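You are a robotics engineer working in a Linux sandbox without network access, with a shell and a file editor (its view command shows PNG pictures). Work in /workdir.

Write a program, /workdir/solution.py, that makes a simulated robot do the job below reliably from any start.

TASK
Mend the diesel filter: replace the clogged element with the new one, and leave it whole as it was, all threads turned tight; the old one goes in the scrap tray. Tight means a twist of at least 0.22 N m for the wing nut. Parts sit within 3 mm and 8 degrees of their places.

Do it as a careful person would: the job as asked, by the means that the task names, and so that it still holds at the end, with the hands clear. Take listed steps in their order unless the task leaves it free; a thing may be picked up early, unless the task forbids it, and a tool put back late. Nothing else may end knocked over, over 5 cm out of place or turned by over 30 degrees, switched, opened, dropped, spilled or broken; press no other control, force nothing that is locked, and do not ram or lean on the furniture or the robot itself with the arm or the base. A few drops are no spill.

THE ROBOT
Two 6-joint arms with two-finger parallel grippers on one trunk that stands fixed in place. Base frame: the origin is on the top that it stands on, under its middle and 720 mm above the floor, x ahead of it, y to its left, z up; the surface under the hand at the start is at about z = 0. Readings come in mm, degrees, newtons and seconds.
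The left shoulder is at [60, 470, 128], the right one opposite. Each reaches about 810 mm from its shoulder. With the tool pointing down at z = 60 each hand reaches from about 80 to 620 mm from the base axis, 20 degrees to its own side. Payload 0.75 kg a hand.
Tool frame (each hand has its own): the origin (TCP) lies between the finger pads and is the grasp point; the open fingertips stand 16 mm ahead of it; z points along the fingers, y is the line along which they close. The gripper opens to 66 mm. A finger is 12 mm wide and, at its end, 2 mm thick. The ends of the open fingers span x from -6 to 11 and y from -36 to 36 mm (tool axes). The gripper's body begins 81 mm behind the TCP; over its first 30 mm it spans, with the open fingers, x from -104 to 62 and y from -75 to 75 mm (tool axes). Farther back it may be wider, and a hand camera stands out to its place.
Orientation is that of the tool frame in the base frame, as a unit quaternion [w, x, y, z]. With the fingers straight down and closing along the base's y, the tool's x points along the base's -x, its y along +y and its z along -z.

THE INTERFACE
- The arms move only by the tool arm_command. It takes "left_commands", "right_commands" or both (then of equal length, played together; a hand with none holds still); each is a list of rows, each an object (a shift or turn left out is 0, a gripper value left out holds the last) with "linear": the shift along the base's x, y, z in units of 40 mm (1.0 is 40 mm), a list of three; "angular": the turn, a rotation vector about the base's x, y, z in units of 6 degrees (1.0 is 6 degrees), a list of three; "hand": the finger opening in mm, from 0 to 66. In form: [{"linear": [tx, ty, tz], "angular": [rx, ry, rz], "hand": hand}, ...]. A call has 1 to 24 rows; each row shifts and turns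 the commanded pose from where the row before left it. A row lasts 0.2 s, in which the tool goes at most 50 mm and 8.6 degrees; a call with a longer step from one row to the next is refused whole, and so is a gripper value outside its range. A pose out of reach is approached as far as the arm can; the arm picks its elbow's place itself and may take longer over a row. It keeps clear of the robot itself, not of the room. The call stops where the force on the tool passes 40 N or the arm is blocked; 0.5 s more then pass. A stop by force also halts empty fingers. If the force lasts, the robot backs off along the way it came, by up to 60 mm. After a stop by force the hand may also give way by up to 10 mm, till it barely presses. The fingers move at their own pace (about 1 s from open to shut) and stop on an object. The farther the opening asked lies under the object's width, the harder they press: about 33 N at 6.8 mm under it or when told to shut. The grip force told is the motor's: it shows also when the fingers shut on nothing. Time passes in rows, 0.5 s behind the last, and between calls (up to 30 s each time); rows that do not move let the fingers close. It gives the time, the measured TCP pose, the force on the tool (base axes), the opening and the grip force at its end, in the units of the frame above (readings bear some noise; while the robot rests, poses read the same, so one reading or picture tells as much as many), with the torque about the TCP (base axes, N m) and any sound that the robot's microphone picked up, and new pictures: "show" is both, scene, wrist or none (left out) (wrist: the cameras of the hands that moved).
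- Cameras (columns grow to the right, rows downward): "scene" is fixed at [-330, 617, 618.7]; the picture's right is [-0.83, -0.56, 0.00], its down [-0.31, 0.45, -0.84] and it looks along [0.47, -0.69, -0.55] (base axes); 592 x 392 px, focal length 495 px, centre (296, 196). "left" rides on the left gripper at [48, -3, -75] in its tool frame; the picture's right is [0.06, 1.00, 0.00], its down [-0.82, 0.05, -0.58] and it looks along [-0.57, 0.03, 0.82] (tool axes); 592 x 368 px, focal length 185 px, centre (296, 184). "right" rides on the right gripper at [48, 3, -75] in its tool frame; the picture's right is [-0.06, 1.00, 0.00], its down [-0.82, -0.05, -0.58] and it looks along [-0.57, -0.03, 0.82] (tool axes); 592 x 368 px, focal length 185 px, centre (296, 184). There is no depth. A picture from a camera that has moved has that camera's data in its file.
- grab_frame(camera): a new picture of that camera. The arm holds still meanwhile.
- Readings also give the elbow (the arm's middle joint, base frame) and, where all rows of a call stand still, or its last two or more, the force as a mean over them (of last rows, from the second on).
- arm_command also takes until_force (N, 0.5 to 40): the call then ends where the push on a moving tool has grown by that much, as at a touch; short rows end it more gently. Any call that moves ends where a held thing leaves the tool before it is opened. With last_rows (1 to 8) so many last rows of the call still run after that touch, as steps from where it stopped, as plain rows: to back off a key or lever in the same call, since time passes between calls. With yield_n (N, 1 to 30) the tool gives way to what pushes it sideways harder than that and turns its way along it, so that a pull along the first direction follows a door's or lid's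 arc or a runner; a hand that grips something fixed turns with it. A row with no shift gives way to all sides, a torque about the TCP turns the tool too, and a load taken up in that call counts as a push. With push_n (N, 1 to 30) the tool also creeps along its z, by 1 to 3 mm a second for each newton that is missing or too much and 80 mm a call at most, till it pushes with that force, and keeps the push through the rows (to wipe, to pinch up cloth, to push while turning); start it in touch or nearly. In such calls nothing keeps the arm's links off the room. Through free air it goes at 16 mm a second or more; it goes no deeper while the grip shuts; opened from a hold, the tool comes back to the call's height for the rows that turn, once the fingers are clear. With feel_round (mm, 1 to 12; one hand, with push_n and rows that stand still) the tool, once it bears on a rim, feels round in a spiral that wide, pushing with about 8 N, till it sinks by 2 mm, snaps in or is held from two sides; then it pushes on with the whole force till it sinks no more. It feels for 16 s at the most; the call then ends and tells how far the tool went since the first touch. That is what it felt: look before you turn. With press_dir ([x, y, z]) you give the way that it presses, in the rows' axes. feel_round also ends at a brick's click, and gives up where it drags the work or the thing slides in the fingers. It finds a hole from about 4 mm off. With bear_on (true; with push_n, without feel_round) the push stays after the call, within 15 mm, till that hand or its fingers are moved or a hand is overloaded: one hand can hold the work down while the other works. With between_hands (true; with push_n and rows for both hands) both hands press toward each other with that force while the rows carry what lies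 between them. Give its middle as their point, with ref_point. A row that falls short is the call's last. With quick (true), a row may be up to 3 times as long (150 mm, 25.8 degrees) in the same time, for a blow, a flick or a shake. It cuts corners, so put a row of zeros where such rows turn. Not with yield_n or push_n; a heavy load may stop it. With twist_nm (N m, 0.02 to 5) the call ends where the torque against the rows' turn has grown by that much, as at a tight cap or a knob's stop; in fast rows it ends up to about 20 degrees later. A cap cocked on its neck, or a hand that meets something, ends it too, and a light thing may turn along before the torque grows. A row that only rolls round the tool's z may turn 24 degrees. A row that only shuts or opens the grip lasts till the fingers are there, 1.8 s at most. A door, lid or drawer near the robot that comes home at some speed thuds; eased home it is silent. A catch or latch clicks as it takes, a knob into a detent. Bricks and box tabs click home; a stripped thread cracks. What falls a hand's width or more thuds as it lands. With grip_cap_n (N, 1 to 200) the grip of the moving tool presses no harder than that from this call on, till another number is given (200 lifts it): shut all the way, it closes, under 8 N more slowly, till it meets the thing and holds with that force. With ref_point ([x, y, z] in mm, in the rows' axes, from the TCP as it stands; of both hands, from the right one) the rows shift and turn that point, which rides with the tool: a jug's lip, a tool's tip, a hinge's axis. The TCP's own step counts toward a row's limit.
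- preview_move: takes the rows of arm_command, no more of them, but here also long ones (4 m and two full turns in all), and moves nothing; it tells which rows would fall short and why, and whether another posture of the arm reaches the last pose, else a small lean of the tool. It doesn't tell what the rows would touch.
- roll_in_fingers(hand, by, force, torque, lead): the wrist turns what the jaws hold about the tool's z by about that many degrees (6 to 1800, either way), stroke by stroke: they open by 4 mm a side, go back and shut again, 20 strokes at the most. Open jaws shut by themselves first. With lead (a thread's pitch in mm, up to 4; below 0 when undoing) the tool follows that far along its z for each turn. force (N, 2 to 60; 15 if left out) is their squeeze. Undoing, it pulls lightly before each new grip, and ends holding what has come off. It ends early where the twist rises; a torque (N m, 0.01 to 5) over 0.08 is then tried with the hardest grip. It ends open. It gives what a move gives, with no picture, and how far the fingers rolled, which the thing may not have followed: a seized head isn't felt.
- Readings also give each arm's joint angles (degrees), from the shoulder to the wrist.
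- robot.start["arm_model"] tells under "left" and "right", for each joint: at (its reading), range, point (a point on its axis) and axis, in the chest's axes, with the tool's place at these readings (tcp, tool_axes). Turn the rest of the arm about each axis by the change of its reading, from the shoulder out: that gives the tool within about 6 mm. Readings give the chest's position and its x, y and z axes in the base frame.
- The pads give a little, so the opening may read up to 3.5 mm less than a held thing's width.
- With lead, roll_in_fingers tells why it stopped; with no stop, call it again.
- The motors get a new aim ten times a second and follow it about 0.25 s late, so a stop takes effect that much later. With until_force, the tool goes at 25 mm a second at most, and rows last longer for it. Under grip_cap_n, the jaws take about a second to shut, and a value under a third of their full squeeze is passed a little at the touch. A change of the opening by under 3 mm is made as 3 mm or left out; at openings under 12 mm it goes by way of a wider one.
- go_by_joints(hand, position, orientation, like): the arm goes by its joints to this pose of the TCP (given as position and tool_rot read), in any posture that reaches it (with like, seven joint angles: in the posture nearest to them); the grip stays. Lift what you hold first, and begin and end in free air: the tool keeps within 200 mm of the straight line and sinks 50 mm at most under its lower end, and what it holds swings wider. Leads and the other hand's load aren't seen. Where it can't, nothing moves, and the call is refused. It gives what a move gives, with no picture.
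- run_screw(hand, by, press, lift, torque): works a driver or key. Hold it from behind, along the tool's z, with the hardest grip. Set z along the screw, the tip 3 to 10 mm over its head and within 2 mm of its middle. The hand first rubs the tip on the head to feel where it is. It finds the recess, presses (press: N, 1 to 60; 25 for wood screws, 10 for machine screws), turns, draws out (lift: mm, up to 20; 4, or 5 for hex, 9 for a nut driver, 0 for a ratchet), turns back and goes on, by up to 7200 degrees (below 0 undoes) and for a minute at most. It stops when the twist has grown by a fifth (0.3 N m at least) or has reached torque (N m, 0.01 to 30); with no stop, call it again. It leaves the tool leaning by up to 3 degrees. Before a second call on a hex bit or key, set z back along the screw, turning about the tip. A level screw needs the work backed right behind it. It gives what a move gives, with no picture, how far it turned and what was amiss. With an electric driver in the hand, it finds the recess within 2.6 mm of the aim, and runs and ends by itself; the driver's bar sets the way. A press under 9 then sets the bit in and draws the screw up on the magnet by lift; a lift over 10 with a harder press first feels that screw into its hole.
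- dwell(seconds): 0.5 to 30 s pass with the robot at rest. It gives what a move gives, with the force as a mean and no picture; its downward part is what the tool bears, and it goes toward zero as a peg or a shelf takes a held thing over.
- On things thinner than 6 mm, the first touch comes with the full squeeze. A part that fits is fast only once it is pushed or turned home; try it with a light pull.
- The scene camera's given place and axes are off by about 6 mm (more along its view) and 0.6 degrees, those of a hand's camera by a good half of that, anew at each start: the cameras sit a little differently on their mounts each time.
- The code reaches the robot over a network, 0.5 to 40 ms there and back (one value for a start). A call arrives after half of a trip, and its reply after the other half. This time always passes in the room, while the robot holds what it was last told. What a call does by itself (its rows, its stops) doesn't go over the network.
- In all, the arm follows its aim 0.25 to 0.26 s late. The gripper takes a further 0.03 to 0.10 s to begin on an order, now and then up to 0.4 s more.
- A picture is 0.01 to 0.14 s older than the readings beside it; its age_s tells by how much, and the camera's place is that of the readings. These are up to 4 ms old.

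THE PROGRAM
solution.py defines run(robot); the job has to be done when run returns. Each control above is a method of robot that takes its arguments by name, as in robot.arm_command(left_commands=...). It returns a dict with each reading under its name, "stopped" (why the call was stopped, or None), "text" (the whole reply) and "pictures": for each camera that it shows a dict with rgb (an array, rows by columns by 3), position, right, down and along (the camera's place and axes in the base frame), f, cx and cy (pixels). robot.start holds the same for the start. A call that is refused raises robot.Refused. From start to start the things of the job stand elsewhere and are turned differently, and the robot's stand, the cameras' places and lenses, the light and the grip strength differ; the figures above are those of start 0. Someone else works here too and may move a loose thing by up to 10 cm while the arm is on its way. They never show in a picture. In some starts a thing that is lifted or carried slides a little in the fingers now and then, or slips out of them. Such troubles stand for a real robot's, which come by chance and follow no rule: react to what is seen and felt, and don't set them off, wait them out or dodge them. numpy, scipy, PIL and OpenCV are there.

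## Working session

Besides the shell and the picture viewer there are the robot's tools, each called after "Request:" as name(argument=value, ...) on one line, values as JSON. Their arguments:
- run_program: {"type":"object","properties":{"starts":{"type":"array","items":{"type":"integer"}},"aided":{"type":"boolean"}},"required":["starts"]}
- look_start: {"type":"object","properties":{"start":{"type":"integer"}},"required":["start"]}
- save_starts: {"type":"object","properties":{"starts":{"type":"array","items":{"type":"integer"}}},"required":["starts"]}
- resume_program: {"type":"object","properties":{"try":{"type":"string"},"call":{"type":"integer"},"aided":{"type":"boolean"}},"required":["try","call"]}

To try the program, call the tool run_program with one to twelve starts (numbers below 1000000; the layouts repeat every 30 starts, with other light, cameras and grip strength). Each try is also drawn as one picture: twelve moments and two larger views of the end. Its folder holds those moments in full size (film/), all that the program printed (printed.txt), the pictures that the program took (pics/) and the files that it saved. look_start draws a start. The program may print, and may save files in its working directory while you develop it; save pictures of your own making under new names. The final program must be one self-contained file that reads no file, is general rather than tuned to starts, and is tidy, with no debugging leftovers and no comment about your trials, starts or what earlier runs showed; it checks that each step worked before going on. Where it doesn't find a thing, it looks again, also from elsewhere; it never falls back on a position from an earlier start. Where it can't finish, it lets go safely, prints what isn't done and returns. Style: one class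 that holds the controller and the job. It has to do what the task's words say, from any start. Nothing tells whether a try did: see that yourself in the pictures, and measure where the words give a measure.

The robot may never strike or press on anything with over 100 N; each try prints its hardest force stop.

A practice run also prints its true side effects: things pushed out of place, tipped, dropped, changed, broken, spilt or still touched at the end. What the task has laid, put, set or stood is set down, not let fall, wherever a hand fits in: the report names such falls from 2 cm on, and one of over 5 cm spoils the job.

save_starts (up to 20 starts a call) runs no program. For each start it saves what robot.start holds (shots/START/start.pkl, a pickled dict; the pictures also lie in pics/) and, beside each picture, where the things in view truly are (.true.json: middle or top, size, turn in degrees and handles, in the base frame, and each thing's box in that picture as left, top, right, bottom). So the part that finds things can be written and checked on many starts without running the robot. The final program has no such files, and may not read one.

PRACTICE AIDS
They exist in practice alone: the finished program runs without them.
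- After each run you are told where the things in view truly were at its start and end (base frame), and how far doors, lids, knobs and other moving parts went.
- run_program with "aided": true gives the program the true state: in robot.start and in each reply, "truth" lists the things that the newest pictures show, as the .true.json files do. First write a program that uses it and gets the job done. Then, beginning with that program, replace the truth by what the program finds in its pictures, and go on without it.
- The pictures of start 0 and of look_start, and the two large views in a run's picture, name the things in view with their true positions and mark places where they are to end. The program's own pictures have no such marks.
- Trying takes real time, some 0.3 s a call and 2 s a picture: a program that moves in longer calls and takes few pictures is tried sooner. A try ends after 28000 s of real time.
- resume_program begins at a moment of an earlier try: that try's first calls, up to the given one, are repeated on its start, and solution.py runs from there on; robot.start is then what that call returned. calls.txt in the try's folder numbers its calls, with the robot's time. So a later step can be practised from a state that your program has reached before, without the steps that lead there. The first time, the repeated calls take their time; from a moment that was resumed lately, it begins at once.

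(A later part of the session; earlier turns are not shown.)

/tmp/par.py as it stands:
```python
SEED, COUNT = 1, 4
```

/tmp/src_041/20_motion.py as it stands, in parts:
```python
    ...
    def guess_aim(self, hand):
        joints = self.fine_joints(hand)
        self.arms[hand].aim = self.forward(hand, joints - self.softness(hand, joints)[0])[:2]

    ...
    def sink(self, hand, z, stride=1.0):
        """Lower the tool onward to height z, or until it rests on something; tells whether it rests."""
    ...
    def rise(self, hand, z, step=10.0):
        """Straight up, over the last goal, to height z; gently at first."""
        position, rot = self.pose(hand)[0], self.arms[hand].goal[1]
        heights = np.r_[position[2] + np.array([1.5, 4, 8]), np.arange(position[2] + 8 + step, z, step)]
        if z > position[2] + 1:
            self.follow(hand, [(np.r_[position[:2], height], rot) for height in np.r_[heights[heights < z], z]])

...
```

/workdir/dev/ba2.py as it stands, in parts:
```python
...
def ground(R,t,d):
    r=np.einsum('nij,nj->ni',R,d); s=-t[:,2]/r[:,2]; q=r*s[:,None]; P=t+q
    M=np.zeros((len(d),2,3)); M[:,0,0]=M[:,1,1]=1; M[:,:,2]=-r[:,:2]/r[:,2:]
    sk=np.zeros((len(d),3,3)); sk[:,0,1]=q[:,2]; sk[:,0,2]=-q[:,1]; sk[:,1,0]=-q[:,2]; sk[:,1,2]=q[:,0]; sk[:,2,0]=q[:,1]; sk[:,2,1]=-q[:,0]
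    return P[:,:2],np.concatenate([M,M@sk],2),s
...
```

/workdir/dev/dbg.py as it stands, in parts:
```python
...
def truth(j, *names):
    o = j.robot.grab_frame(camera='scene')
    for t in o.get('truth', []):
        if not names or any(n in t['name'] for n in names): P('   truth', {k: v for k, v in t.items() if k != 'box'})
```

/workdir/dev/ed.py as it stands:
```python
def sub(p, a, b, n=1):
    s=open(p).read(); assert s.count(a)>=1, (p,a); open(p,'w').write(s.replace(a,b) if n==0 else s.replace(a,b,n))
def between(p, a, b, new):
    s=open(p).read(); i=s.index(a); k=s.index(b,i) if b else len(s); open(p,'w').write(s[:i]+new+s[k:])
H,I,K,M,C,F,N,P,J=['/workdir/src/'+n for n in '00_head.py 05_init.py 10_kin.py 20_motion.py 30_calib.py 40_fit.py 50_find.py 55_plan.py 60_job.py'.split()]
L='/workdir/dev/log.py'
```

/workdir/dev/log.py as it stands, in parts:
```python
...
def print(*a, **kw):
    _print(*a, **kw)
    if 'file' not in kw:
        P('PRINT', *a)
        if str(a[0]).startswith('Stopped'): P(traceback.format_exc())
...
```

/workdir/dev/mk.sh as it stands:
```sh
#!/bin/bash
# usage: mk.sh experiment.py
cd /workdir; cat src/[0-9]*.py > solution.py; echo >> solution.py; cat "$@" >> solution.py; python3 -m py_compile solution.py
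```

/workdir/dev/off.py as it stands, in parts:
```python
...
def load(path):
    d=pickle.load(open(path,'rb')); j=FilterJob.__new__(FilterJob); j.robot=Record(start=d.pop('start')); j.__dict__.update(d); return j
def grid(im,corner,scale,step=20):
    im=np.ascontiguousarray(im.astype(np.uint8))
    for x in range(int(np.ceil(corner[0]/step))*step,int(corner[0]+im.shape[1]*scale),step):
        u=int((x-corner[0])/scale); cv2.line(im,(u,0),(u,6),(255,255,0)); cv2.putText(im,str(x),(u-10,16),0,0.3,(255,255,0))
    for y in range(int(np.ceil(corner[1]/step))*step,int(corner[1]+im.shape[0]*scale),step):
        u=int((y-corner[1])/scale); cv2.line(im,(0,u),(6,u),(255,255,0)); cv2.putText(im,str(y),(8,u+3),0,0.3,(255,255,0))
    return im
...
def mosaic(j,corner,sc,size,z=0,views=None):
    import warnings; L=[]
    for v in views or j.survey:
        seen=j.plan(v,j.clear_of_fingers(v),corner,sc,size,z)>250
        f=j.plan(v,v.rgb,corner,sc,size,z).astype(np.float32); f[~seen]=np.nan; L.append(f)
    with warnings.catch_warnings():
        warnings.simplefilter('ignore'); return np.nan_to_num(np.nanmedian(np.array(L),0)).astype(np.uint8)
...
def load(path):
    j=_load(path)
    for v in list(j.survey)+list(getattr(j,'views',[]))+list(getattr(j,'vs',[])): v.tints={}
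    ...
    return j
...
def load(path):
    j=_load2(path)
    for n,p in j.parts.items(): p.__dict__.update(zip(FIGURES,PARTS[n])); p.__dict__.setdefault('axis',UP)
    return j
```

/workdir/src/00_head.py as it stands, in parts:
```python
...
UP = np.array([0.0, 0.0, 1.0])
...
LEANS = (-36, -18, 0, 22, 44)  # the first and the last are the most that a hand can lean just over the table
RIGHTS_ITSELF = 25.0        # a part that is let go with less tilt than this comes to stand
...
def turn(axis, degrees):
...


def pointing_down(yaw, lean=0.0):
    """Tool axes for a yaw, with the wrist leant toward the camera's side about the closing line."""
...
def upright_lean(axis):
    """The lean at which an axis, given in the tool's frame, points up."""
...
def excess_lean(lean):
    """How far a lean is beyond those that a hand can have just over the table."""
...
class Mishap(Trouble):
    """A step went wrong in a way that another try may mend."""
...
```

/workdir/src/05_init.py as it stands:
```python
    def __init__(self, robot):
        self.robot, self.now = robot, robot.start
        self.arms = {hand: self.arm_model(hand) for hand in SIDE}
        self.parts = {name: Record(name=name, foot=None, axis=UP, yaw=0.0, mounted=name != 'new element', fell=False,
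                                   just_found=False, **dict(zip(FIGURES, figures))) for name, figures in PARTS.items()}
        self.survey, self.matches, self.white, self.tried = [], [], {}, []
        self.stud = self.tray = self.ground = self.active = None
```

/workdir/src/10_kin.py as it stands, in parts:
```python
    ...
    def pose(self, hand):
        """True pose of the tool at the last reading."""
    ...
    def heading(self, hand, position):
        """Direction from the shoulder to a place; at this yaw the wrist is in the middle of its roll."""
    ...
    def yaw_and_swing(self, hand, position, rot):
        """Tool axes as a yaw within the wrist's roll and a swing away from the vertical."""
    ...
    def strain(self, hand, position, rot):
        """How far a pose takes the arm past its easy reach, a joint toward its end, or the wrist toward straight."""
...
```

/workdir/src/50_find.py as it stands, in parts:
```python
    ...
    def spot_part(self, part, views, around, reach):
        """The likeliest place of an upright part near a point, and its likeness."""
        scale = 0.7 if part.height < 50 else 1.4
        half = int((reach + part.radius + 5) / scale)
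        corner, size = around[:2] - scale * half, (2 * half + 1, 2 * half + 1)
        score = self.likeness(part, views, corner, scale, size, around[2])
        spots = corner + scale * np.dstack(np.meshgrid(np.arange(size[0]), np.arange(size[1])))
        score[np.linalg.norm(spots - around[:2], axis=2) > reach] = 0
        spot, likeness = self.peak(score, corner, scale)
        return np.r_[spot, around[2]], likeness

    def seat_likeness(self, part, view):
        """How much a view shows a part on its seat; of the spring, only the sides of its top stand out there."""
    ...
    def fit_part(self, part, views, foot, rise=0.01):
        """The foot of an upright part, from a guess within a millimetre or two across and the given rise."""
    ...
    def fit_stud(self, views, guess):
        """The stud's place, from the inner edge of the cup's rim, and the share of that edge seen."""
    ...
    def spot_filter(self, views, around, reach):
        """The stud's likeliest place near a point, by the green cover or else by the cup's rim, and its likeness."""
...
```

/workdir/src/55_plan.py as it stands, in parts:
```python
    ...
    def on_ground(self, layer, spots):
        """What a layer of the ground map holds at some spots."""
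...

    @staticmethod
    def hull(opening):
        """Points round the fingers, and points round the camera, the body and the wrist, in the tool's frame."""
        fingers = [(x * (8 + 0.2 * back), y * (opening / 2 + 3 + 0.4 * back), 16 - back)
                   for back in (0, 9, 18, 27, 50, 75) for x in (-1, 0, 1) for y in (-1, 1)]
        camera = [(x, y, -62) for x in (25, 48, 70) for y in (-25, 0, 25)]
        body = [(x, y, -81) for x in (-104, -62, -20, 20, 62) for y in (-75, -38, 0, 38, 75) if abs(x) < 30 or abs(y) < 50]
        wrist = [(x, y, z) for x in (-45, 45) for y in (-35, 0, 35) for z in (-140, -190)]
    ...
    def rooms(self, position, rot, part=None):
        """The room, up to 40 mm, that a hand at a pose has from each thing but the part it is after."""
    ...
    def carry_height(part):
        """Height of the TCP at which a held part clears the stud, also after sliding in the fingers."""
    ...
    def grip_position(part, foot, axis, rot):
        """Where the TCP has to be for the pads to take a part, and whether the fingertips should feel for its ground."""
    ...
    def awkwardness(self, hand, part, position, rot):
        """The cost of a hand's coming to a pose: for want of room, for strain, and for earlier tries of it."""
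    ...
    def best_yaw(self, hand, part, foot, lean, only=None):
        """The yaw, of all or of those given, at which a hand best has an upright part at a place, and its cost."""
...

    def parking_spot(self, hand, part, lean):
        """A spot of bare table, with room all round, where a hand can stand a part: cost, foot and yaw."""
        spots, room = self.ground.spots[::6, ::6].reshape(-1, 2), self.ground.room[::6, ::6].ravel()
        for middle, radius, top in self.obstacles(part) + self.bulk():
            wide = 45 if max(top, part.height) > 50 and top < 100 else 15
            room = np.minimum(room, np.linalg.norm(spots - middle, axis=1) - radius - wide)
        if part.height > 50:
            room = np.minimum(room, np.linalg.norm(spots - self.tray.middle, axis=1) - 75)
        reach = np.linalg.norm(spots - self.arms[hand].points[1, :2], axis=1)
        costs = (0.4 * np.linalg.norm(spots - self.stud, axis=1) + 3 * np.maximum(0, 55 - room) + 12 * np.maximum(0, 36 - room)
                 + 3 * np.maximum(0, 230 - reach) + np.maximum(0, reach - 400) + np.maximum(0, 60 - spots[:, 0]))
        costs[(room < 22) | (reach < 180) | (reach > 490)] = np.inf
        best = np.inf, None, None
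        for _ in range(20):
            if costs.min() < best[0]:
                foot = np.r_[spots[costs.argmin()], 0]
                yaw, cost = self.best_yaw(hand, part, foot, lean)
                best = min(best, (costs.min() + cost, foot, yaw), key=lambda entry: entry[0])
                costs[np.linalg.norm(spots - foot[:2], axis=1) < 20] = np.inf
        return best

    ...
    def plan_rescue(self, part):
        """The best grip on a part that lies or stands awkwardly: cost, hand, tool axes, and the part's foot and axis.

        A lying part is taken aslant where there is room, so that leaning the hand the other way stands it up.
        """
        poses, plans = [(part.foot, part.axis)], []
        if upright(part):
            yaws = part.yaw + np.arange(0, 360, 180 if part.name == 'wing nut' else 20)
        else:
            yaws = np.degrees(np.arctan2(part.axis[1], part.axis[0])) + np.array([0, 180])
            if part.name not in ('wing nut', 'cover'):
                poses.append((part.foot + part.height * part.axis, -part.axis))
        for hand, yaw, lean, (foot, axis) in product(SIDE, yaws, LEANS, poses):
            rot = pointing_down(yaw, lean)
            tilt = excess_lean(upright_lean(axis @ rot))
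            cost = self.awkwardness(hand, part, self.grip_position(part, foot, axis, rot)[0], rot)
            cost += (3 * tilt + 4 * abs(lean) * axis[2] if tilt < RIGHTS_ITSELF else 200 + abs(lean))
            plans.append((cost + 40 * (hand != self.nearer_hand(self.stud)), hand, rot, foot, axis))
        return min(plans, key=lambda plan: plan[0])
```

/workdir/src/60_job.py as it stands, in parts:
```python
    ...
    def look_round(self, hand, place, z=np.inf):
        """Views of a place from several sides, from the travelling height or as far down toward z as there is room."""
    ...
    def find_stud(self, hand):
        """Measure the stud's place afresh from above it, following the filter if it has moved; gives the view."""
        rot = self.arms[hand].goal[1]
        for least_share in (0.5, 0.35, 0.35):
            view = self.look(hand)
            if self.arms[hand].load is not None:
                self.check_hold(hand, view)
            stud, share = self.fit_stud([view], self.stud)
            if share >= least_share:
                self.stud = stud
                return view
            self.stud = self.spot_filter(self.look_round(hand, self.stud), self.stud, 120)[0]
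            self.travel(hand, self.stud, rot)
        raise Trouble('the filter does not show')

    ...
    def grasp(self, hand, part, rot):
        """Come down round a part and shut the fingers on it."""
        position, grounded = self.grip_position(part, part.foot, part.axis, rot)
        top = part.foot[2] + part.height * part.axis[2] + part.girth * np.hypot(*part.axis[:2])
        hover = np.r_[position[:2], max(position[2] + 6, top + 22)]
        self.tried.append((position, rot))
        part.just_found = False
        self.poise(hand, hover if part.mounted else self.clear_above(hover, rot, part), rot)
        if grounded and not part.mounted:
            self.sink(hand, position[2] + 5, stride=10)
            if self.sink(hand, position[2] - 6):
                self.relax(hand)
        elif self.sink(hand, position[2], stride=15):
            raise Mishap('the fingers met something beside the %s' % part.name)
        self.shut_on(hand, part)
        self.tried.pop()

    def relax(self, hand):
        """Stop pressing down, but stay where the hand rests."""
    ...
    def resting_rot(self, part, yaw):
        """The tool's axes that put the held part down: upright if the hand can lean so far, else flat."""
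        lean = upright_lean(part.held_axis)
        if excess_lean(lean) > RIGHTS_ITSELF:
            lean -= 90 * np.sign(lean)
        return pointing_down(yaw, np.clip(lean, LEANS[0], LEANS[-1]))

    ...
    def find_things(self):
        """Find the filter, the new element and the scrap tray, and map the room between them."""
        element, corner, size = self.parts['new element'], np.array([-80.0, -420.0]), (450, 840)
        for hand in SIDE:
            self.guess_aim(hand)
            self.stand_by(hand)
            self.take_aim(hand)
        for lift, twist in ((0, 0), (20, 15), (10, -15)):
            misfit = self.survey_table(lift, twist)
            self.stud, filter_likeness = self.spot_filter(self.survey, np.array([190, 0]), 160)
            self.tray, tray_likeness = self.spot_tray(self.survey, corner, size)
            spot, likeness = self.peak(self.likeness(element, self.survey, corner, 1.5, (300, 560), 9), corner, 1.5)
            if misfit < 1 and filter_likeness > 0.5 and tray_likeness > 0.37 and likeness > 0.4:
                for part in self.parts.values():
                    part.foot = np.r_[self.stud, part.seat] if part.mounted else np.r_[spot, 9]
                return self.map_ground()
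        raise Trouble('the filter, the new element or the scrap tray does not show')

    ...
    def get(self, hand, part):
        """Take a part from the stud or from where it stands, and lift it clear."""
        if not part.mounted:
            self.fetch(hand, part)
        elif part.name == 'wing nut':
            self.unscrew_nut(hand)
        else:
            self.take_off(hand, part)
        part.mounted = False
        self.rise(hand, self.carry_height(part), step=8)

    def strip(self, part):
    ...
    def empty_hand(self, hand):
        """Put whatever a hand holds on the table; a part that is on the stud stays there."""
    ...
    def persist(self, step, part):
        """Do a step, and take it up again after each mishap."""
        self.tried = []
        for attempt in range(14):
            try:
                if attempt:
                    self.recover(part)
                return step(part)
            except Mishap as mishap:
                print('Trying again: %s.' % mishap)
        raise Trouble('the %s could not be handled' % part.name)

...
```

```bash
cd /workdir; cat > /tmp/a.py <<'E'
exec(open('/workdir/dev/off.py').read())
j=load('/workdir/runs/044_start140/state.pkl'); j.tried=[]
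p=j.parts['cover']; print(j.stud,j.tray, {n:(q.foot,q.mounted) for n,q in j.parts.items()})
for foot,axis in (([239.5,-332.62,29.],[-0.31,0.95,0.]),([227.07,-113.75,29.],[0.67,-0.74,0.])):
  p.foot=np.array(foot); p.axis=np.array(axis)
  yaws = np.degrees(np.arctan2(p.axis[1], p.axis[0])) + np.array([0, 180])
  for hand in ('right',):
    for yaw in yaws:
        for lean in LEANS:
            rot=pointing_down(yaw,lean); tilt=excess_lean(upright_lean(p.axis@rot)); pos=j.grip_position(p,p.foot,p.axis,rot)[0]
            over=np.r_[pos[:2],j.carry_height(p)]
            print(hand,round(yaw),lean,'tilt %.0f'%tilt,'awk %.0f'%j.awkwardness(hand,p,pos,rot),'strain %.0f %.0f'%(j.strain(hand,over,rot),j.strain(hand,pos,rot)),'off %.0f'%(j.yaw_and_swing(hand,pos,rot)[0]-j.heading(hand,pos)),j.rooms(pos,rot,p).round())
im=mosaic(j,np.array([-100,-480.]),1.0,(600,900)); t=j.on_ground(j.ground.tall,np.dstack(np.meshgrid(np.arange(600)-100.,np.arange(900)-480.)).reshape(-1,2)[:30000])
g=j.ground
tall=cv2.warpAffine(g.tall.astype(np.float32),np.float32([[2,0,g.corner[0]+100],[0,2,g.corner[1]+480]]),(600,900))
im=im.copy(); im[tall>15,0]=255
cv2.imwrite('/tmp/m.png',grid(im,np.array([-100,-480.]),1.0,50)[...,::-1])
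E
python3 /tmp/a.py
```

```text
[163.22 -23.93] namespace(middle=array([  95., -255.]), yaw=72) {'wing nut': (array([ 224.15, -164.59,   -0.  ]), False), 'washer': (array([ 194.37, -127.25,    0.  ]), False), 'cover': (array([ 224.23, -287.12,    0.  ]), False), 'spring': (array([164.  , -22.94, 100.  ]), True), 'old element': (array([164.  , -22.94,  40.  ]), True), 'new element': (array([130., 177.,   9.]), False)}
right 108 -36 tilt 10 awk 429 strain 0 0 off 56 [40. 40. 25. 12. 40. 40. 40. 40. 40. 40. 40. 40. 40. 40. 40. 40. 40. 40. -5. 32. 40. 40. 31. 40. 40. 40. 40. 38. 40. 40. 40. 40. 34. -7.]
right 108 -18 tilt 28 awk 119 strain 0 0 off 57 [40. 40. 27. 16. 40. 40. 40. 40. 40. 40. 40. 40. 40. 40. 40. 40. 40. 40. 40. 40. 40. 40. 40. 40. 40. 40. 40. 40. 40. 40. 40. 40. 40. 40.]
right 108 0 tilt 46 awk 94 strain 0 0 off 57 [40. 40. 30. 21. 40. 40. 40. 40. 40. 40. 40. 40. 40. 40. 40. 40. 40. 40. 40. 40. 40. 40. 40. 40. 40. 40. 40. 40. 40. 40. 40. 40. 40. 40.]
right 108 22 tilt 68 awk 77 strain 0 0 off 58 [40. 40. 35. 24. 40. 40. 40. 40. 40. 40. 40. 40. 40. 40. 40. 40. 40. 40. 40. 40. 40. 40. 40. 40. 40. 40. 40. 40. 40. 40. 40. 40. 40. 40.]
right 108 44 tilt 90 awk 73 strain 0 0 off 58 [40. 40. 40. 27. 40. 40. 40. 40. 40. 40. 40. 40. 40. 40. 40. 40. 40. 40. 30. 40. 40. 40. 40. 40. 40. 40. 40. 40. 40. 40. 40. 40. 40. 40.]
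right 288 -36 tilt 90 awk 279 strain 0 0 off -122 [40. 40. 38. 26. 40. 40. 40. 40. 40. 40. 40. 40. 40. 40. 40. 40. 40. 40. -3. 40. 40. 40. 40. 40. 40. 40. 40. 40. 40. 40. 40. 40. 40. 40.]
right 288 -18 tilt 72 awk 89 strain 0 0 off -122 [40. 40. 34. 23. 40. 40. 40. 40. 40. 40. 40. 40. 40. 40. 40. 40. 40. 40. 40. 40. 40. 40. 40. 40. 40. 40. 40. 40. 40. 40. 40. 40. 40. 40.]
right 288 0 tilt 54 awk 104 strain 0 0 off -123 [40. 40. 30. 21. 40. 40. 40. 40. 40. 40. 40. 40. 40. 40. 40. 40. 40. 40. 40. 40. 40. 40. 40. 40. 40. 40. 40. 40. 40. 40. 40. 40. 40. 40.]
right 288 22 tilt 32 awk 138 strain 0 0 off -123 [40. 40. 26. 14. 40. 40. 40. 40. 40. 40. 40. 40. 40. 40. 40. 40. 40. 40. 40. 40. 40. 40. 40. 40. 40. 40. 40. 40. 40. 40. 40. 40. 40. 40.]
right 288 44 tilt 10 awk 314 strain 0 0 off -124 [40. 40. 15. 12. 40. 40. 40. 40. 40. 40. 40. 40. 40. 40. 40. 40. 40. 40.  2.  9. 40. 40. 40. 40. 40. 40. 40. 19. 40. 40. 40. 40. 40. 40.]
right -48 -36 tilt 10 awk 1437 strain 0 0 off -103 [ -4.  40.  25.  40.  40.  40.  40.  40.  40.  40.  40.   3.  40.  40.  40.  40. -81.  40.  -0.  40.  40.  40.  40.  40.  40.  40.  40.  40.  40.  40.  40.  40.  40.
  40.]
right -48 -18 tilt 28 awk 909 strain 0 0 off -104 [ 15.  40.  32.  40.  40.  40.  40.  40.  40.  40.  40.   1.  40.  40.  40.  40. -45.  40.  40.  40.  40.  40.  40.  40.  40.  40.  40.  40.  40.  40.  40.  40.  40.
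  40.]
right -48 0 tilt 46 awk 294 strain 0 0 off -104 [33. 40. 36. 39. 40. 40. 40. 40. 40. 40. 40.  0. 40. 40. 40. 40.  0. 40. 40. 40. 40. 40. 40. 40. 40. 40. 40. 40. 40. 40. 40. 40. 40. 40.]
right -48 22 tilt 68 awk 244 strain 0 0 off -104 [40. 40. 40. 36. 40. 40. 40. 40. 40. 40. 40. -1. 40. 40. 40. 40. 40. 40. 40. 40. 40. 40. 40. 40. 40. 40. 40. 40. 40. 40. 40. 40. 40. 40.]
right -48 44 tilt 90 awk 672 strain 0 0 off -105 [ 40.  40.  40.  38.  40.  40.  40.  40.  40.  40.  40.   3.  40.  40.  40.  40.  40.  40.  -5.  40.  40.   8.  31.  40.  40.  40.  40.  40.  40.  30.  15.  40. -19.
  -7.]
right 132 -36 tilt 90 awk 642 strain 0 0 off 75 [ 40.  40.  40.  38.  40.  40.  40.  40.  40.  40.  40.   1.  40.  40.  40.  40.  40.  40.  -5.  40.  40.  18. -12.  40.  40.  40.  40.  40.  40.  15.   0.  40.  -9.
  -7.]
right 132 -18 tilt 72 awk 616 strain 0 0 off 76 [ 40.  40.  40.  36.  40.  40.  40.  40.  40.  40.  40.  -2.  40.  40.  40.  40.  40.  40.  40.  40.  40.  10.  40.  40.  40.  40.  40.  40.  40.   7.  -8.  40. -17.
  40.]
right 132 0 tilt 54 awk 394 strain 0 0 off 76 [33. 40. 36. 39. 40. 40. 40. 40. 40. 40. 40.  0. 40. 40. 40. 40. 35. 40. 40. 40. 40. 20. 40. 40. 40. 40. 40. 40. 40. 40. 40. 40. -7. 40.]
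right 132 22 tilt 32 awk 287 strain 0 0 off 77 [11. 40. 31. 40. 40. 40. 40. 40. 40. 40. 40.  1. 40. 40. 40. 40.  8. 40. 40. 40. 40. 40. 40. 40. 40. 40. 40. 40. 40. 40. 40. 40. 40. 40.]
right 132 44 tilt 10 awk 680 strain 0 0 off 77 [-11.  40.  15.  40.  40.  40.  40.  40.  40.  40.  40.   3.  40.  40.  40.  40. -21.  40.  -4.  40.  40.  40.  40.  40.  40.  40.  40.  40.  40.  40.  40.  40.  40.
  40.]
```

View /tmp/m.png

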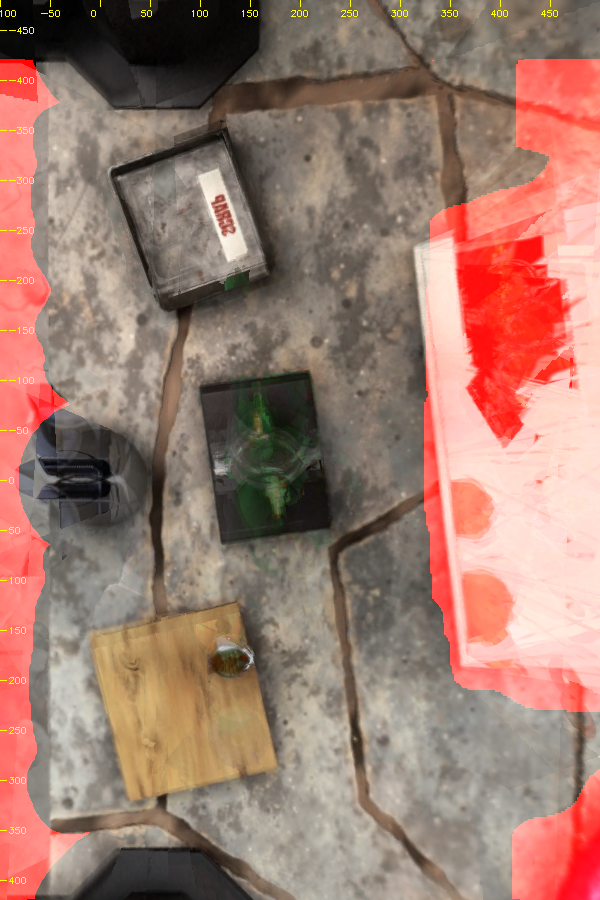

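```bash
cd /workdir; sed -n 338,470p runs/044_start169/out.txt | cut -c1-290 | sed -E 's/ +/ /g; s/ \]/]/g; s/\[ /[/g; s/-> None//; s/head \[[^;]*;//; s/new \[[^;]*;//; s/clo \[[^;]*;//; s/cover \[[^;]*;//' | grep -v "^ *pose 0\|RSS" | head -90
```

```text
 !! call 658 ['heard: thud, thud']
DROP mount(spring) [155.6, 146.4, 189.4]
PRINT Trying again: the spring has left the fingers.
> recover (spring) [call 661, 1008 s]
 > inspect (left, spring) [call 662, 1010 s]
 view 80 call 666 tcp [138.1 32.31 190.15] |   spring [171, 124, 10] y4 t180;  washer [200, 143, 2] y105 t0; nut [9, 155, 11] y-98 t0; clo [120, 239, 34] y173 t0
 fit_stud ([138.8 32.07]) -> ([138.28 31.06], 0.90) 
 > look_round (left, [138.28 31.06]) [call 666, 1012 s]
 view 81 call 671 tcp [134.42 45.43 191.06] |   spring [171, 124, 10] y4 t180;  washer [200, 143, 2] y105 t0; nut [9, 155, 11] y-98 t0; clo [120, 239, 34] y173 t0
 view 82 call 676 tcp [139.46 23.8 190.] |   spring [171, 124, 10] y4 t180;  washer [200, 143, 2] y105 t0; nut [9, 155, 11] y-98 t0; clo [120, 239, 34] y173 t0
 view 83 call 681 tcp [145.25 35.47 189.94] |   spring [171, 124, 10] y4 t180;  washer [200, 143, 2] y105 t0; nut [9, 155, 11] y-98 t0; clo [120, 239, 34] y173 t0
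 inspect -> False 
 > search (spring) [call 681, 1034 s]
 > look_round (left, [138.2 33.31]) [call 681, 1034 s]
 view 84 call 687 tcp [137.09 49.65 189.26] |   spring [171, 124, 10] y4 t180;  washer [200, 143, 2] y105 t0; nut [9, 155, 11] y-98 t0; clo [120, 239, 34] y173 t0
 view 85 call 692 tcp [138.76 23.59 190.99] |   spring [171, 124, 10] y4 t180;  washer [200, 143, 2] y105 t0; nut [9, 155, 11] y-98 t0; clo [120, 239, 34] y173 t0
 view 86 call 697 tcp [145.32 37.98 190.23] |   spring [171, 124, 10] y4 t180;  washer [200, 143, 2] y105 t0; nut [9, 155, 11] y-98 t0; clo [120, 239, 34] y173 t0
 guesses 1.94 [172. 126.] L0 up; 1.24 [103. -60.] L9 lies; 1.21 [136. 94.] L9 lies; 1.16 [141. -33.] L9 lies; 1.03 [-2. 197.] L0 up
 > look_round (left, [171.5 125.81], 64) [call 697, 1059 s]
 view 87 call 703 tcp [164.85 125.32 94.91] |   spring [171, 124, 10] y4 t180;  washer [200, 143, 2] y105 t0; nut [9, 155, 11] y-98 t0; clo [120, 239, 34] y173 t0
 view 88 call 709 tcp [175.74 117.57 94.37] |   spring [171, 124, 10] y4 t180;  washer [200, 143, 2] y105 t0; nut [9, 155, 11] y-98 t0; clo [120, 239, 34] y173 t0
 view 89 call 715 tcp [178.11 130.92 106.38] |   spring [171, 124, 10] y4 t180;  washer [200, 143, 2] y105 t0; nut [9, 155, 11] y-98 t0; clo [120, 239, 34] y173 t0
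 pose 2.10 [171.5 124.4] L0 axis [0. 0. 1.]
 fit_part (spring, [171.5 124.41 0.]) -> [171.71 124.74 -0.] 
 plan_grip (left, spring) -> (R, 267.55) | n0 at [178.11 130.92 106.38] F [0.6, -0.2, 1.8] w 65.9 g 0
 handy (spring) -> True 
> mount (spring) [call 715, 1110 s]
 > fetch (left, spring) [call 715, 1110 s]
 plan_grip (left, spring) -> (R, 267.55) | n0 at [178.11 130.92 106.38] F [0.6, -0.2, 1.8] w 65.9 g 0
 view 90 call 720 tcp [170.49 124.86 189.1] |   spring [171, 124, 10] y4 t180;  washer [200, 143, 2] y105 t0; nut [9, 155, 11] y-98 t0; clo [120, 239, 34] y173 t0
 view 91 call 723 tcp [173.47 124.24 75.48] |   spring [171, 124, 10] y4 t180;  washer [200, 143, 2] y105 t0; nut [9, 155, 11] y-98 t0; clo [120, 239, 34] y173 t0
 pose 1.94 [171.7 124.7] L0 axis [0. 0. 1.]
 fit_part (spring, [171.71 124.74 -0.]) -> [171.9 124.82 -0.] 
 > grasp (left, spring, R) [call 723, 1123 s]
 poise (left, [171.9 124.82 41.], R)  | n6 at [171.72 124.56 41.86] F [0.6, -1.0, 2.1] w 34.0 g 0 miss [-0.19 -0.25 0.86]
 sink (left, 21.00) -> True | n2 at [172.07 123.94 27.88] F [-2.5, 9.2, 30.8] w 33.3 g 0
PRINT Trying again: the fingers met something beside the spring.
> recover (spring) [call 731, 1132 s]
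 > search (spring) [call 732, 1133 s]
 > look_round (left, [171.9 124.82]) [call 732, 1133 s]
 view 92 call 738 tcp [164.53 124.82 191.58] |   spring [171, 124, 10] y4 t180;  washer [200, 143, 2] y105 t0; nut [9, 155, 11] y-98 t0; clo [120, 239, 34] y173 t0
 view 93 call 743 tcp [174.62 117.47 189.84] |   spring [171, 124, 10] y4 t180;  washer [200, 143, 2] y105 t0; nut [9, 155, 11] y-98 t0; clo [120, 239, 34] y173 t0
 view 94 call 748 tcp [178.9 129.92 189.58] |   spring [171, 124, 10] y4 t180;  washer [200, 143, 2] y105 t0; nut [9, 155, 11] y-98 t0; clo [120, 239, 34] y173 t0
 guesses 1.97 [171. 125.] L0 up; 1.74 [113. 267.] L4 up; 1.02 [131. -22.] L9 up; 1.00 [185. 205.] L4 lies; 0.98 [204. 195.] L0 up
 > look_round (left, [171.2 124.82], 64) [call 748, 1156 s]
 view 95 call 754 tcp [164.14 125.12 92.42] |   spring [171, 124, 10] y4 t180;  washer [200, 143, 2] y105 t0; nut [9, 155, 11] y-98 t0; clo [120, 239, 34] y173 t0
 view 96 call 760 tcp [173.95 117.26 94.27] |   spring [171, 124, 10] y4 t180;  washer [200, 143, 2] y105 t0; nut [9, 155, 11] y-98 t0; clo [120, 239, 34] y173 t0
 view 97 call 766 tcp [178.42 130.44 106.88] |   spring [171, 124, 10] y4 t180;  washer [200, 143, 2] y105 t0; nut [9, 155, 11] y-98 t0; clo [120, 239, 34] y173 t0
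 pose 2.03 [171.9 124.8] L0 axis [0. 0. 1.]
 fit_part (spring, [171.9 124.82 0.]) -> [171.88 125.13 0.] 
 plan_grip (left, spring) -> (R, 282.89) | n0 at [178.42 130.44 106.88] F [0.7, 0.7, 2.3] w 65.9 g 0
 handy (spring) -> True 
> mount (spring) [call 766, 1206 s]
 > fetch (left, spring) [call 766, 1206 s]
 plan_grip (left, spring) -> (R, 282.89) | n0 at [178.42 130.44 106.88] F [0.7, 0.7, 2.3] w 65.9 g 0
 view 98 call 772 tcp [171.99 124.07 189.3] |   spring [171, 124, 10] y4 t180;  washer [200, 143, 2] y105 t0; nut [9, 155, 11] y-98 t0; clo [120, 239, 34] y173 t0
 view 99 call 775 tcp [172.96 124.34 73.17] |   spring [171, 124, 10] y4 t180;  washer [200, 143, 2] y105 t0; nut [9, 155, 11] y-98 t0; clo [120, 239, 34] y173 t0
 pose 2.21 [171.9 124.4] L0 axis [0. 0. 1.]
 fit_part (spring, [171.88 124.43 0.]) -> [171.96 125.03 0.] 
 > grasp (left, spring, R) [call 775, 1222 s]
 poise (left, [171.96 125.03 41.], R)  | n4 at [171.62 124.67 41.06] F [0.0, -1.6, 1.8] w 34.0 g 0 miss [-0.34 -0.36 0.06]
 sink (left, 21.00) -> True | n1 at [171.89 124.23 28.3] F [-1.4, -0.1, 10.3] w 33.7 g 0
PRINT Trying again: the fingers met something beside the spring.
> recover (spring) [call 780, 1228 s]
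 > search (spring) [call 781, 1229 s]
 > look_round (left, [171.96 125.03]) [call 781, 1229 s]
 view 100 call 787 tcp [164.52 125.31 190.68] |   spring [171, 124, 10] y4 t180;  washer [200, 143, 2] y105 t0; nut [9, 155, 11] y-98 t0; clo [120, 239, 34] y173 t0
 view 101 call 792 tcp [174.62 117.27 189.94] |   spring [171, 124, 10] y4 t180;  washer [200, 143, 2] y105 t0; nut [9, 155, 11] y-98 t0; clo [120, 239, 34] y173 t0
 view 102 call 797 tcp [177.79 129.81 189.18] |   spring [171, 124, 10] y4 t180;  washer [200, 143, 2] y105 t0; nut [9, 155, 11] y-98 t0; clo [120, 239, 34] y173 t0
 guesses 1.84 [171. 125.] L0 up; 1.62 [113. 268.] L4 up; 1.23 [146. 122.] L0 up; 1.08 [131. -23.] L9 up; 0.95 [185. 205.] L4 lies
 > look_round (left, [171.26 125.03], 64) [call 797, 1249 s]
 view 103 call 803 tcp [164.33 125.9 93.81] |   spring [171, 124, 10] y4 t180;  washer [200, 143, 2] y105 t0; nut [9, 155, 11] y-98 t0; clo [120, 239, 34] y173 t0
 view 104 call 809 tcp [174.25 117.46 94.27] |   spring [171, 124, 10] y4 t180;  washer [200, 143, 2] y105 t0; nut [9, 155, 11] y-98 t0; clo [120, 239, 34] y173 t0
 view 105 call 815 tcp [177.33 130.63 107.08] |   spring [171, 124, 10] y4 t180;  washer [200, 143, 2] y105 t0; nut [9, 155, 11] y-98 t0; clo [120, 239, 34] y173 t0
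 pose 2.18 [172. 125.] L0 axis [0. 0. 1.]
 > look_round (left, [113.46 267.63], 68) [call 815, 1297 s]
 view 106 call 822 tcp [104.35 268.84 93.76] |   spring [171, 124, 10] y4 t180;  washer [200, 143, 2] y105 t0; nut [9, 155, 11] y-98 t0; clo [120, 239, 34] y173 t0
 view 107 call 828 tcp [114.84 259.63 70.9] |   spring [171, 124, 10] y4 t180;  washer [200, 143, 2] y105 t0; nut [9, 155, 11] y-98 t0; clo [120, 239, 34] y173 t0
 view 108 call 834 tcp [119.33 274.17 94.64] |   spring [171, 124, 10] y4 t180;  washer [200, 143, 2] y105 t0; nut [9, 155, 11] y-98 t0; clo [120, 239, 34] y173 t0
 > look_round (left, [146.36 121.53], 64) [call 834, 1332 s]
 view 109 call 841 tcp [138.62 122.62 95.59] |   spring [171, 124, 10] y4 t180;  washer [200, 143, 2] y105 t0; nut [9, 155, 11] y-98 t0; clo [120, 239, 34] y173 t0
 view 110 call 847 tcp [148.54 112.08 93.66] |   spring [171, 124, 10] y4 t180;  washer [200, 143, 2] y105 t0; nut [9, 155, 11] y-98 t0; clo [120, 239, 34] y173 t0
 view 111 call 853 tcp [154.29 125.63 94.] |   spring [171, 124, 10] y4 t180;  washer [200, 143, 2] y105 t0; nut [9, 155, 11] y-98 t0; clo [120, 239, 34] y173 t0
 > look_round (right, [130.96 -23.17], 73) [call 853, 1368 s]
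 view 112 call 860 tcp [138.69 -29.03 140.97] |   spring [171, 124, 10] y4 t180;  washer [200, 143, 2] y105 t0; nut [9, 155, 11] y-98 t0; clo [120, 239, 34] y173 t0
 view 113 call 866 tcp [132.09 -14.54 93.11] |   spring [171, 124, 10] y4 t180;  washer [200, 143, 2] y105 t0; nut [9, 155, 11] y-98 t0; clo [120, 239, 34] y173 t0
 view 114 call 872 tcp [132.81 -52.34 92.14] |   spring [171, 124, 10] y4 t180;  washer [200, 143, 2] y105 t0; nut [9, 155, 11] y-98 t0; clo [120, 239, 34] y173 t0
 > look_round (left, [190 165]) [call 872, 1402 s]
 view 115 call 881 tcp [182.47 164.38 189.41] |   spring [171, 124, 10] y4 t180;  washer [200, 143, 2] y105 t0; nut [9, 155, 11] y-98 t0; clo [120, 239, 34] y173 t0
 view 116 call 886 tcp [193.15 157.55 189.47] |   spring [171, 124, 10] y4 t180;  washer [200, 143, 2] y105 t0; nut [9, 155, 11] y-98 t0; clo [120, 239, 34] y173 t0
```

```bash
cd /workdir; cat > /tmp/a.py <<'E'
exec(open('/workdir/dev/off.py').read())
j=load('/workdir/runs/044_start169/state.pkl'); j.tried=[]
ims=[]
for k in (88,91):
    v=j.views[k]; ims.append(cv2.resize(v.rgb,None,fx=1.5,fy=1.5,interpolation=cv2.INTER_CUBIC))
    print(j.yaw_and_swing('left',v.tcp,v.tool_rot), v.truth.get('filter head'))
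cv2.imwrite('/tmp/m.png',np.vstack(ims)[...,::-1])
E
python3 /tmp/a.py
```

```text
(np.float64(-72.01313052341197), array([0.01, 0.2 , 0.  ])) {'name': 'filter head', 'centre': [138.0, 31.0, 72.0], 'size': [160.0, 110.0, 143.0], 'yaw': 93.0, 'tilt': 0, 'foot_top_z': [0.0, 143.0]}
(np.float64(-57.20673656748512), array([ 0.15, -0.04, -0.  ])) {'name': 'filter head', 'centre': [138.0, 31.0, 72.0], 'size': [160.0, 110.0, 143.0], 'yaw': 93.0, 'tilt': 0, 'foot_top_z': [0.0, 143.0]}
```

View /tmp/m.png

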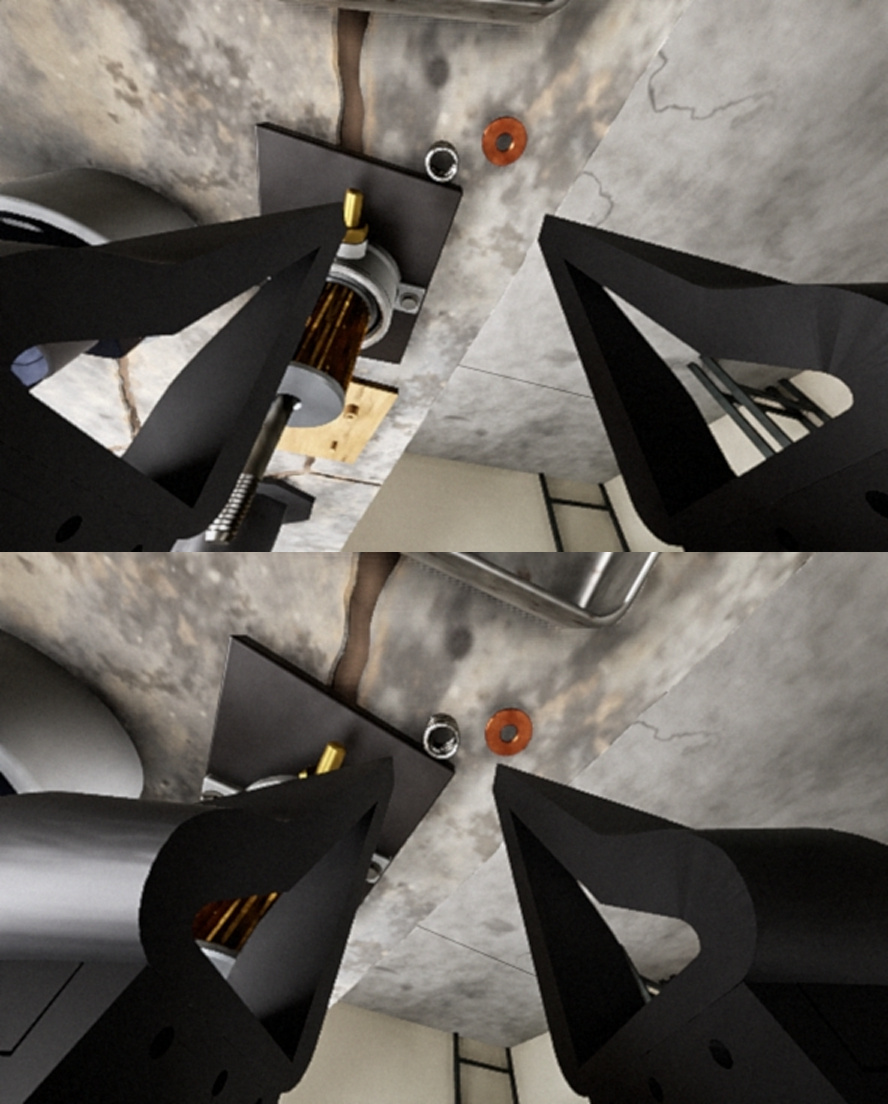

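```bash
cd /workdir; sed -n 436,700p runs/044_start177/out.txt | grep -o "nut \[[^;]*\|PRINT.*\|DROP.*\|guesses.*" | cut -c1-150 | uniq | head -40; ls runs/044_start177; cat > /tmp/a.py <<'E'
exec(open('/workdir/dev/off.py').read())
j=load('/workdir/runs/044_start177/state.pkl'); j.tried=[]
im=mosaic(j,np.array([-200,-480.]),1.0,(700,960))
cv2.imwrite('/tmp/m.png',grid(im,np.array([-200,-480.]),1.0,50)[...,::-1])
E
python3 /tmp/a.py
```

```text
DROP fasten(wing nut) [188.0, 118.6, 189.9]
PRINT Trying again: the wing nut has left the fingers.
nut [67, 21, 23] y-147 t21
nut [67, 21, 23] y-147 t20
nut [67, 21, 23] y-146 t19
guesses 1.64 [62. 20.] L9 up; 1.16 [64. 23.] L9 up; 1.00 [ 94. 256.] L4 up; 0.73 [194.  14.] L9 up
nut [67, 21, 22] y-145 t17
nut [67, 21, 22] y-145 t16
nut [67, 21, 22] y-144 t15
PRINT Trying again: the right arm did not get there: out of reach.
nut [67, 21, 22] y-143 t13
nut [67, 21, 22] y-143 t12
nut [67, 21, 22] y-143 t11
guesses 1.62 [63. 22.] L9 up; 0.71 [132.  42.] L0 lies
nut [67, 21, 22] y-143 t11
nut [59, 18, 12] y-136 t23
guesses 1.11 [55. 18.] L0 up; 0.92 [197. 108.] L0 up; 0.76 [201.  10.] L0 up
nut [59, 18, 12] y-136 t23
guesses 0.83 [54. 18.] L0 up; 0.73 [61. 25.] L0 up; 0.70 [ 174. -160.] L0 lies
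nut [59, 18, 12] y-136 t23
guesses 0.91 [57. 20.] L0 up; 0.74 [128.  46.] L9 lies; 0.70 [128.  44.] L9 lies
nut [59, 18, 12] y-136 t23
guesses 
nut [59, 18, 12] y-136 t23
guesses 1.08 [ 93. 245.] L4 up; 0.91 [55. 18.] L0 up
nut [59, 18, 12] y-136 t23
guesses 0.74 [185. -42.] L9 lies; 0.61 [195. -53.] L9 lies
nut [59, 18, 12] y-136 t23
PRINT Trying again: the right arm did not get there: out of reach.
nut [59, 18, 12] y-136 t23
guesses 0.90 [197. 109.] L0 up; 0.82 [55. 18.] L0 up; 0.75 [200.  11.] L0 up; 0.64 [131.  42.] L9 lies; 0.61 [129.  46.] L9 lies
nut [59, 18, 12] y-136 t23
guesses 0.95 [197. 109.] L0 up; 0.86 [55. 18.] L0 up; 0.85 [201.  11.] L0 up
nut [59, 18, 12] y-136 t23
guesses 0.77 [58. 19.] L0 up; 0.68 [ 172. -160.] L0 lies
nut [59, 18, 12] y-136 t23
guesses 0.81 [55. 18.] L0 up; 0.68 [128.  46.] L9 lies
nut [59, 18, 12] y-136 t23
guesses 
nut [59, 18, 12] y-136 t23
calls.txt
film
film.png
out.txt
pics
printed.txt
solution.py
state.pkl
```

View /tmp/m.png

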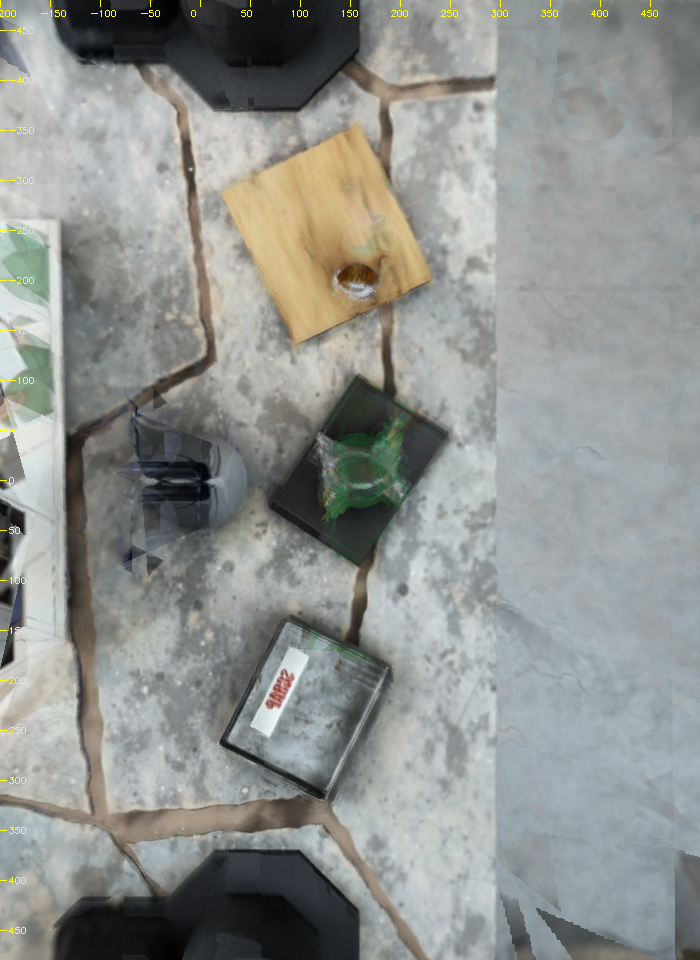

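```bash
cd /workdir; cp -r src /tmp/src_044; cat > /tmp/e.py <<'E'
exec(open('/workdir/dev/ed.py').read())
sub(J,"""            self.stud = self.spot_filter(self.look_round(hand, self.stud), self.stud, 120)[0]
            self.travel""","""            views = self.look_round(hand, self.stud)
            stud, share = self.fit_stud(views, self.stud)
            self.stud = stud if share > 0.35 else self.spot_filter(views, self.stud, 120)[0]
            self.travel""")
sub(N,"""        spot, likeness = self.peak(score, corner, scale)
        stud, share""","""        score[np.linalg.norm(self.cells(corner, scale, size), axis=2) < 80] = 0     # the mast's foot is as round
        spot, likeness = self.peak(score, corner, scale)
        stud, share""")
sub(N,"""        spots = corner + scale * np.dstack(np.meshgrid(np.arange(size[0]), np.arange(size[1])))
        score[np.linalg.norm(spots - around[:2], axis=2) > reach] = 0""","""        score[np.linalg.norm(self.cells(corner, scale, size) - around[:2], axis=2) > reach] = 0""")
sub(P,"spots = corner + scale * np.dstack(np.meshgrid(np.arange(size[0]), np.arange(size[1])))","spots = self.cells(corner, scale, size)")
sub(F,"""    @staticmethod
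    def peak(""","""    @staticmethod
    def cells(corner, scale, size):
        \"\"\"The spot that each cell of a plan stands for.\"\"\"
        return corner + scale * np.dstack(np.meshgrid(np.arange(size[0]), np.arange(size[1])))

    @staticmethod
    def peak(""")
sub(M,"""                self.guess_aim(hand)
                raise Mishap('a move was refused""","""                self.guess_aim(hand)
                arm.goal = self.pose(hand)
                raise Mishap('a move was refused""")
sub(M,"""            self.guess_aim(hand)
        if arm.load is not None""","""            self.guess_aim(hand)
        if fault:
            arm.goal = self.pose(hand)
        if arm.load is not None""")
sub(P,"else 200 + abs(lean))","else 200 * (1 + part.rescues) + abs(lean))")
sub(I,"just_found=False, **","just_found=False, rescues=0, **")
sub(J,"""        self.rise(hand, self.carry_height(part), step=8)
        self.empty_hand(hand)""","""        part.rescues += 1
        self.rise(hand, self.carry_height(part), step=8)
        self.empty_hand(hand)""")
sub(J,"        self.tried = []\n","        self.tried, part.rescues = [], 0\n")
sub(P,"def parking_spot(self, hand, part, lean):","def parking_spot(self, hand, part, lean, lying=False):")
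sub(P,"where a hand can stand a part: cost","where a leaning hand can have a part: cost")
sub(P,"yaw, cost = self.best_yaw(hand, part, foot, lean)\n                best","yaw, cost = self.best_yaw(hand, part, foot + lying * (part.girth - part.hold) * UP, lean)\n                best")
sub(J,"""            if excess_lean(lean) > RIGHTS_ITSELF:
                lean = -lean  # it will lie, and needs room for the slanted grip that stands it up
            _, foot, yaw = self.parking_spot(hand, part, np.clip(lean, LEANS[0], LEANS[-1]))""",
"""            lying = excess_lean(lean) > RIGHTS_ITSELF   # then it needs room for the slanted grip that stands it up
            _, foot, yaw = self.parking_spot(hand, part, np.clip(-lean if lying else lean, LEANS[0], LEANS[-1]), lying)""")
sub(J,"""        elif self.sink(hand, position[2], stride=15):
            raise Mishap('the fingers met something beside the %s' % part.name)
""","""        elif self.sink(hand, position[2], stride=15):
            if part.mounted or self.pose(hand)[0][2] > position[2] + 9:
                raise Mishap('the fingers met something beside the %s' % part.name)
            self.relax(hand)
""")
E
python3 /tmp/e.py; sed -i "s/p.__dict__.setdefault('axis',UP)/p.__dict__.setdefault('axis',UP); p.__dict__.setdefault('rescues',0)/" dev/off.py
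cat > /tmp/a.py <<'E'
exec(open('/workdir/dev/off.py').read())
j=load('/workdir/runs/044_start140/state.pkl'); j.tried=[]
p=j.parts['cover']
for lean in (-36,44):
    c,foot,yaw=j.parking_spot('right',p,lean,True); print(lean,c,foot,yaw)
    d=turn('z',yaw)@np.array([1.,0,0])*(1 if lean<0 else -1)
    p.foot=foot+29*UP-47*d; p.axis=d; p.rescues=1
    r=j.plan_rescue(p); print(r[0],r[1],j.yaw_and_swing(r[1],foot,r[2]))
j=load('/workdir/runs/044_start158/state.pkl'); j.tried=[]; j.parts['cover'].mounted=False
vs=j.views[39:42]
print(j.fit_stud(vs,np.array([156.75,12.7])), j.spot_filter(vs,np.array([156.75,12.7]),120))
p=j.parts['cover']; j.stud=np.array([156.4,12.6])
print([j.seat_likeness(p,v) for v in j.views[38:42]], j.fit_part(p,j.views[38:39],np.r_[j.stud,40],rise=4))
E
python3 /tmp/a.py
```

```text
-36 234.97973582516008 [ 224. -288.    0.] -27.03934852999977
122.13089459575315 right (np.float64(152.96065147000024), array([  0., -44.,   0.]))
44 124.3253541572875 [ 224. -288.    0.] 152.96065147000024
122.13089459575315 right (np.float64(152.96065147000024), array([  0., -44.,   0.]))
(array([156.64,  12.71]), np.float64(0.5416666666666666)) (array([307.47, 105.03]), 0.5815598964691162)
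[0.6517221331596375, 0.5669939517974854, 0.6670803427696228, 0.7315715551376343] [153.8   13.5   47.69]
```

```bash
cd /workdir; echo "SEED, COUNT = 1, 3" > /tmp/par.py; dev/mk.sh dev/log.py dev/exp_slip.py /tmp/par.py
```

```text
(no output)
```

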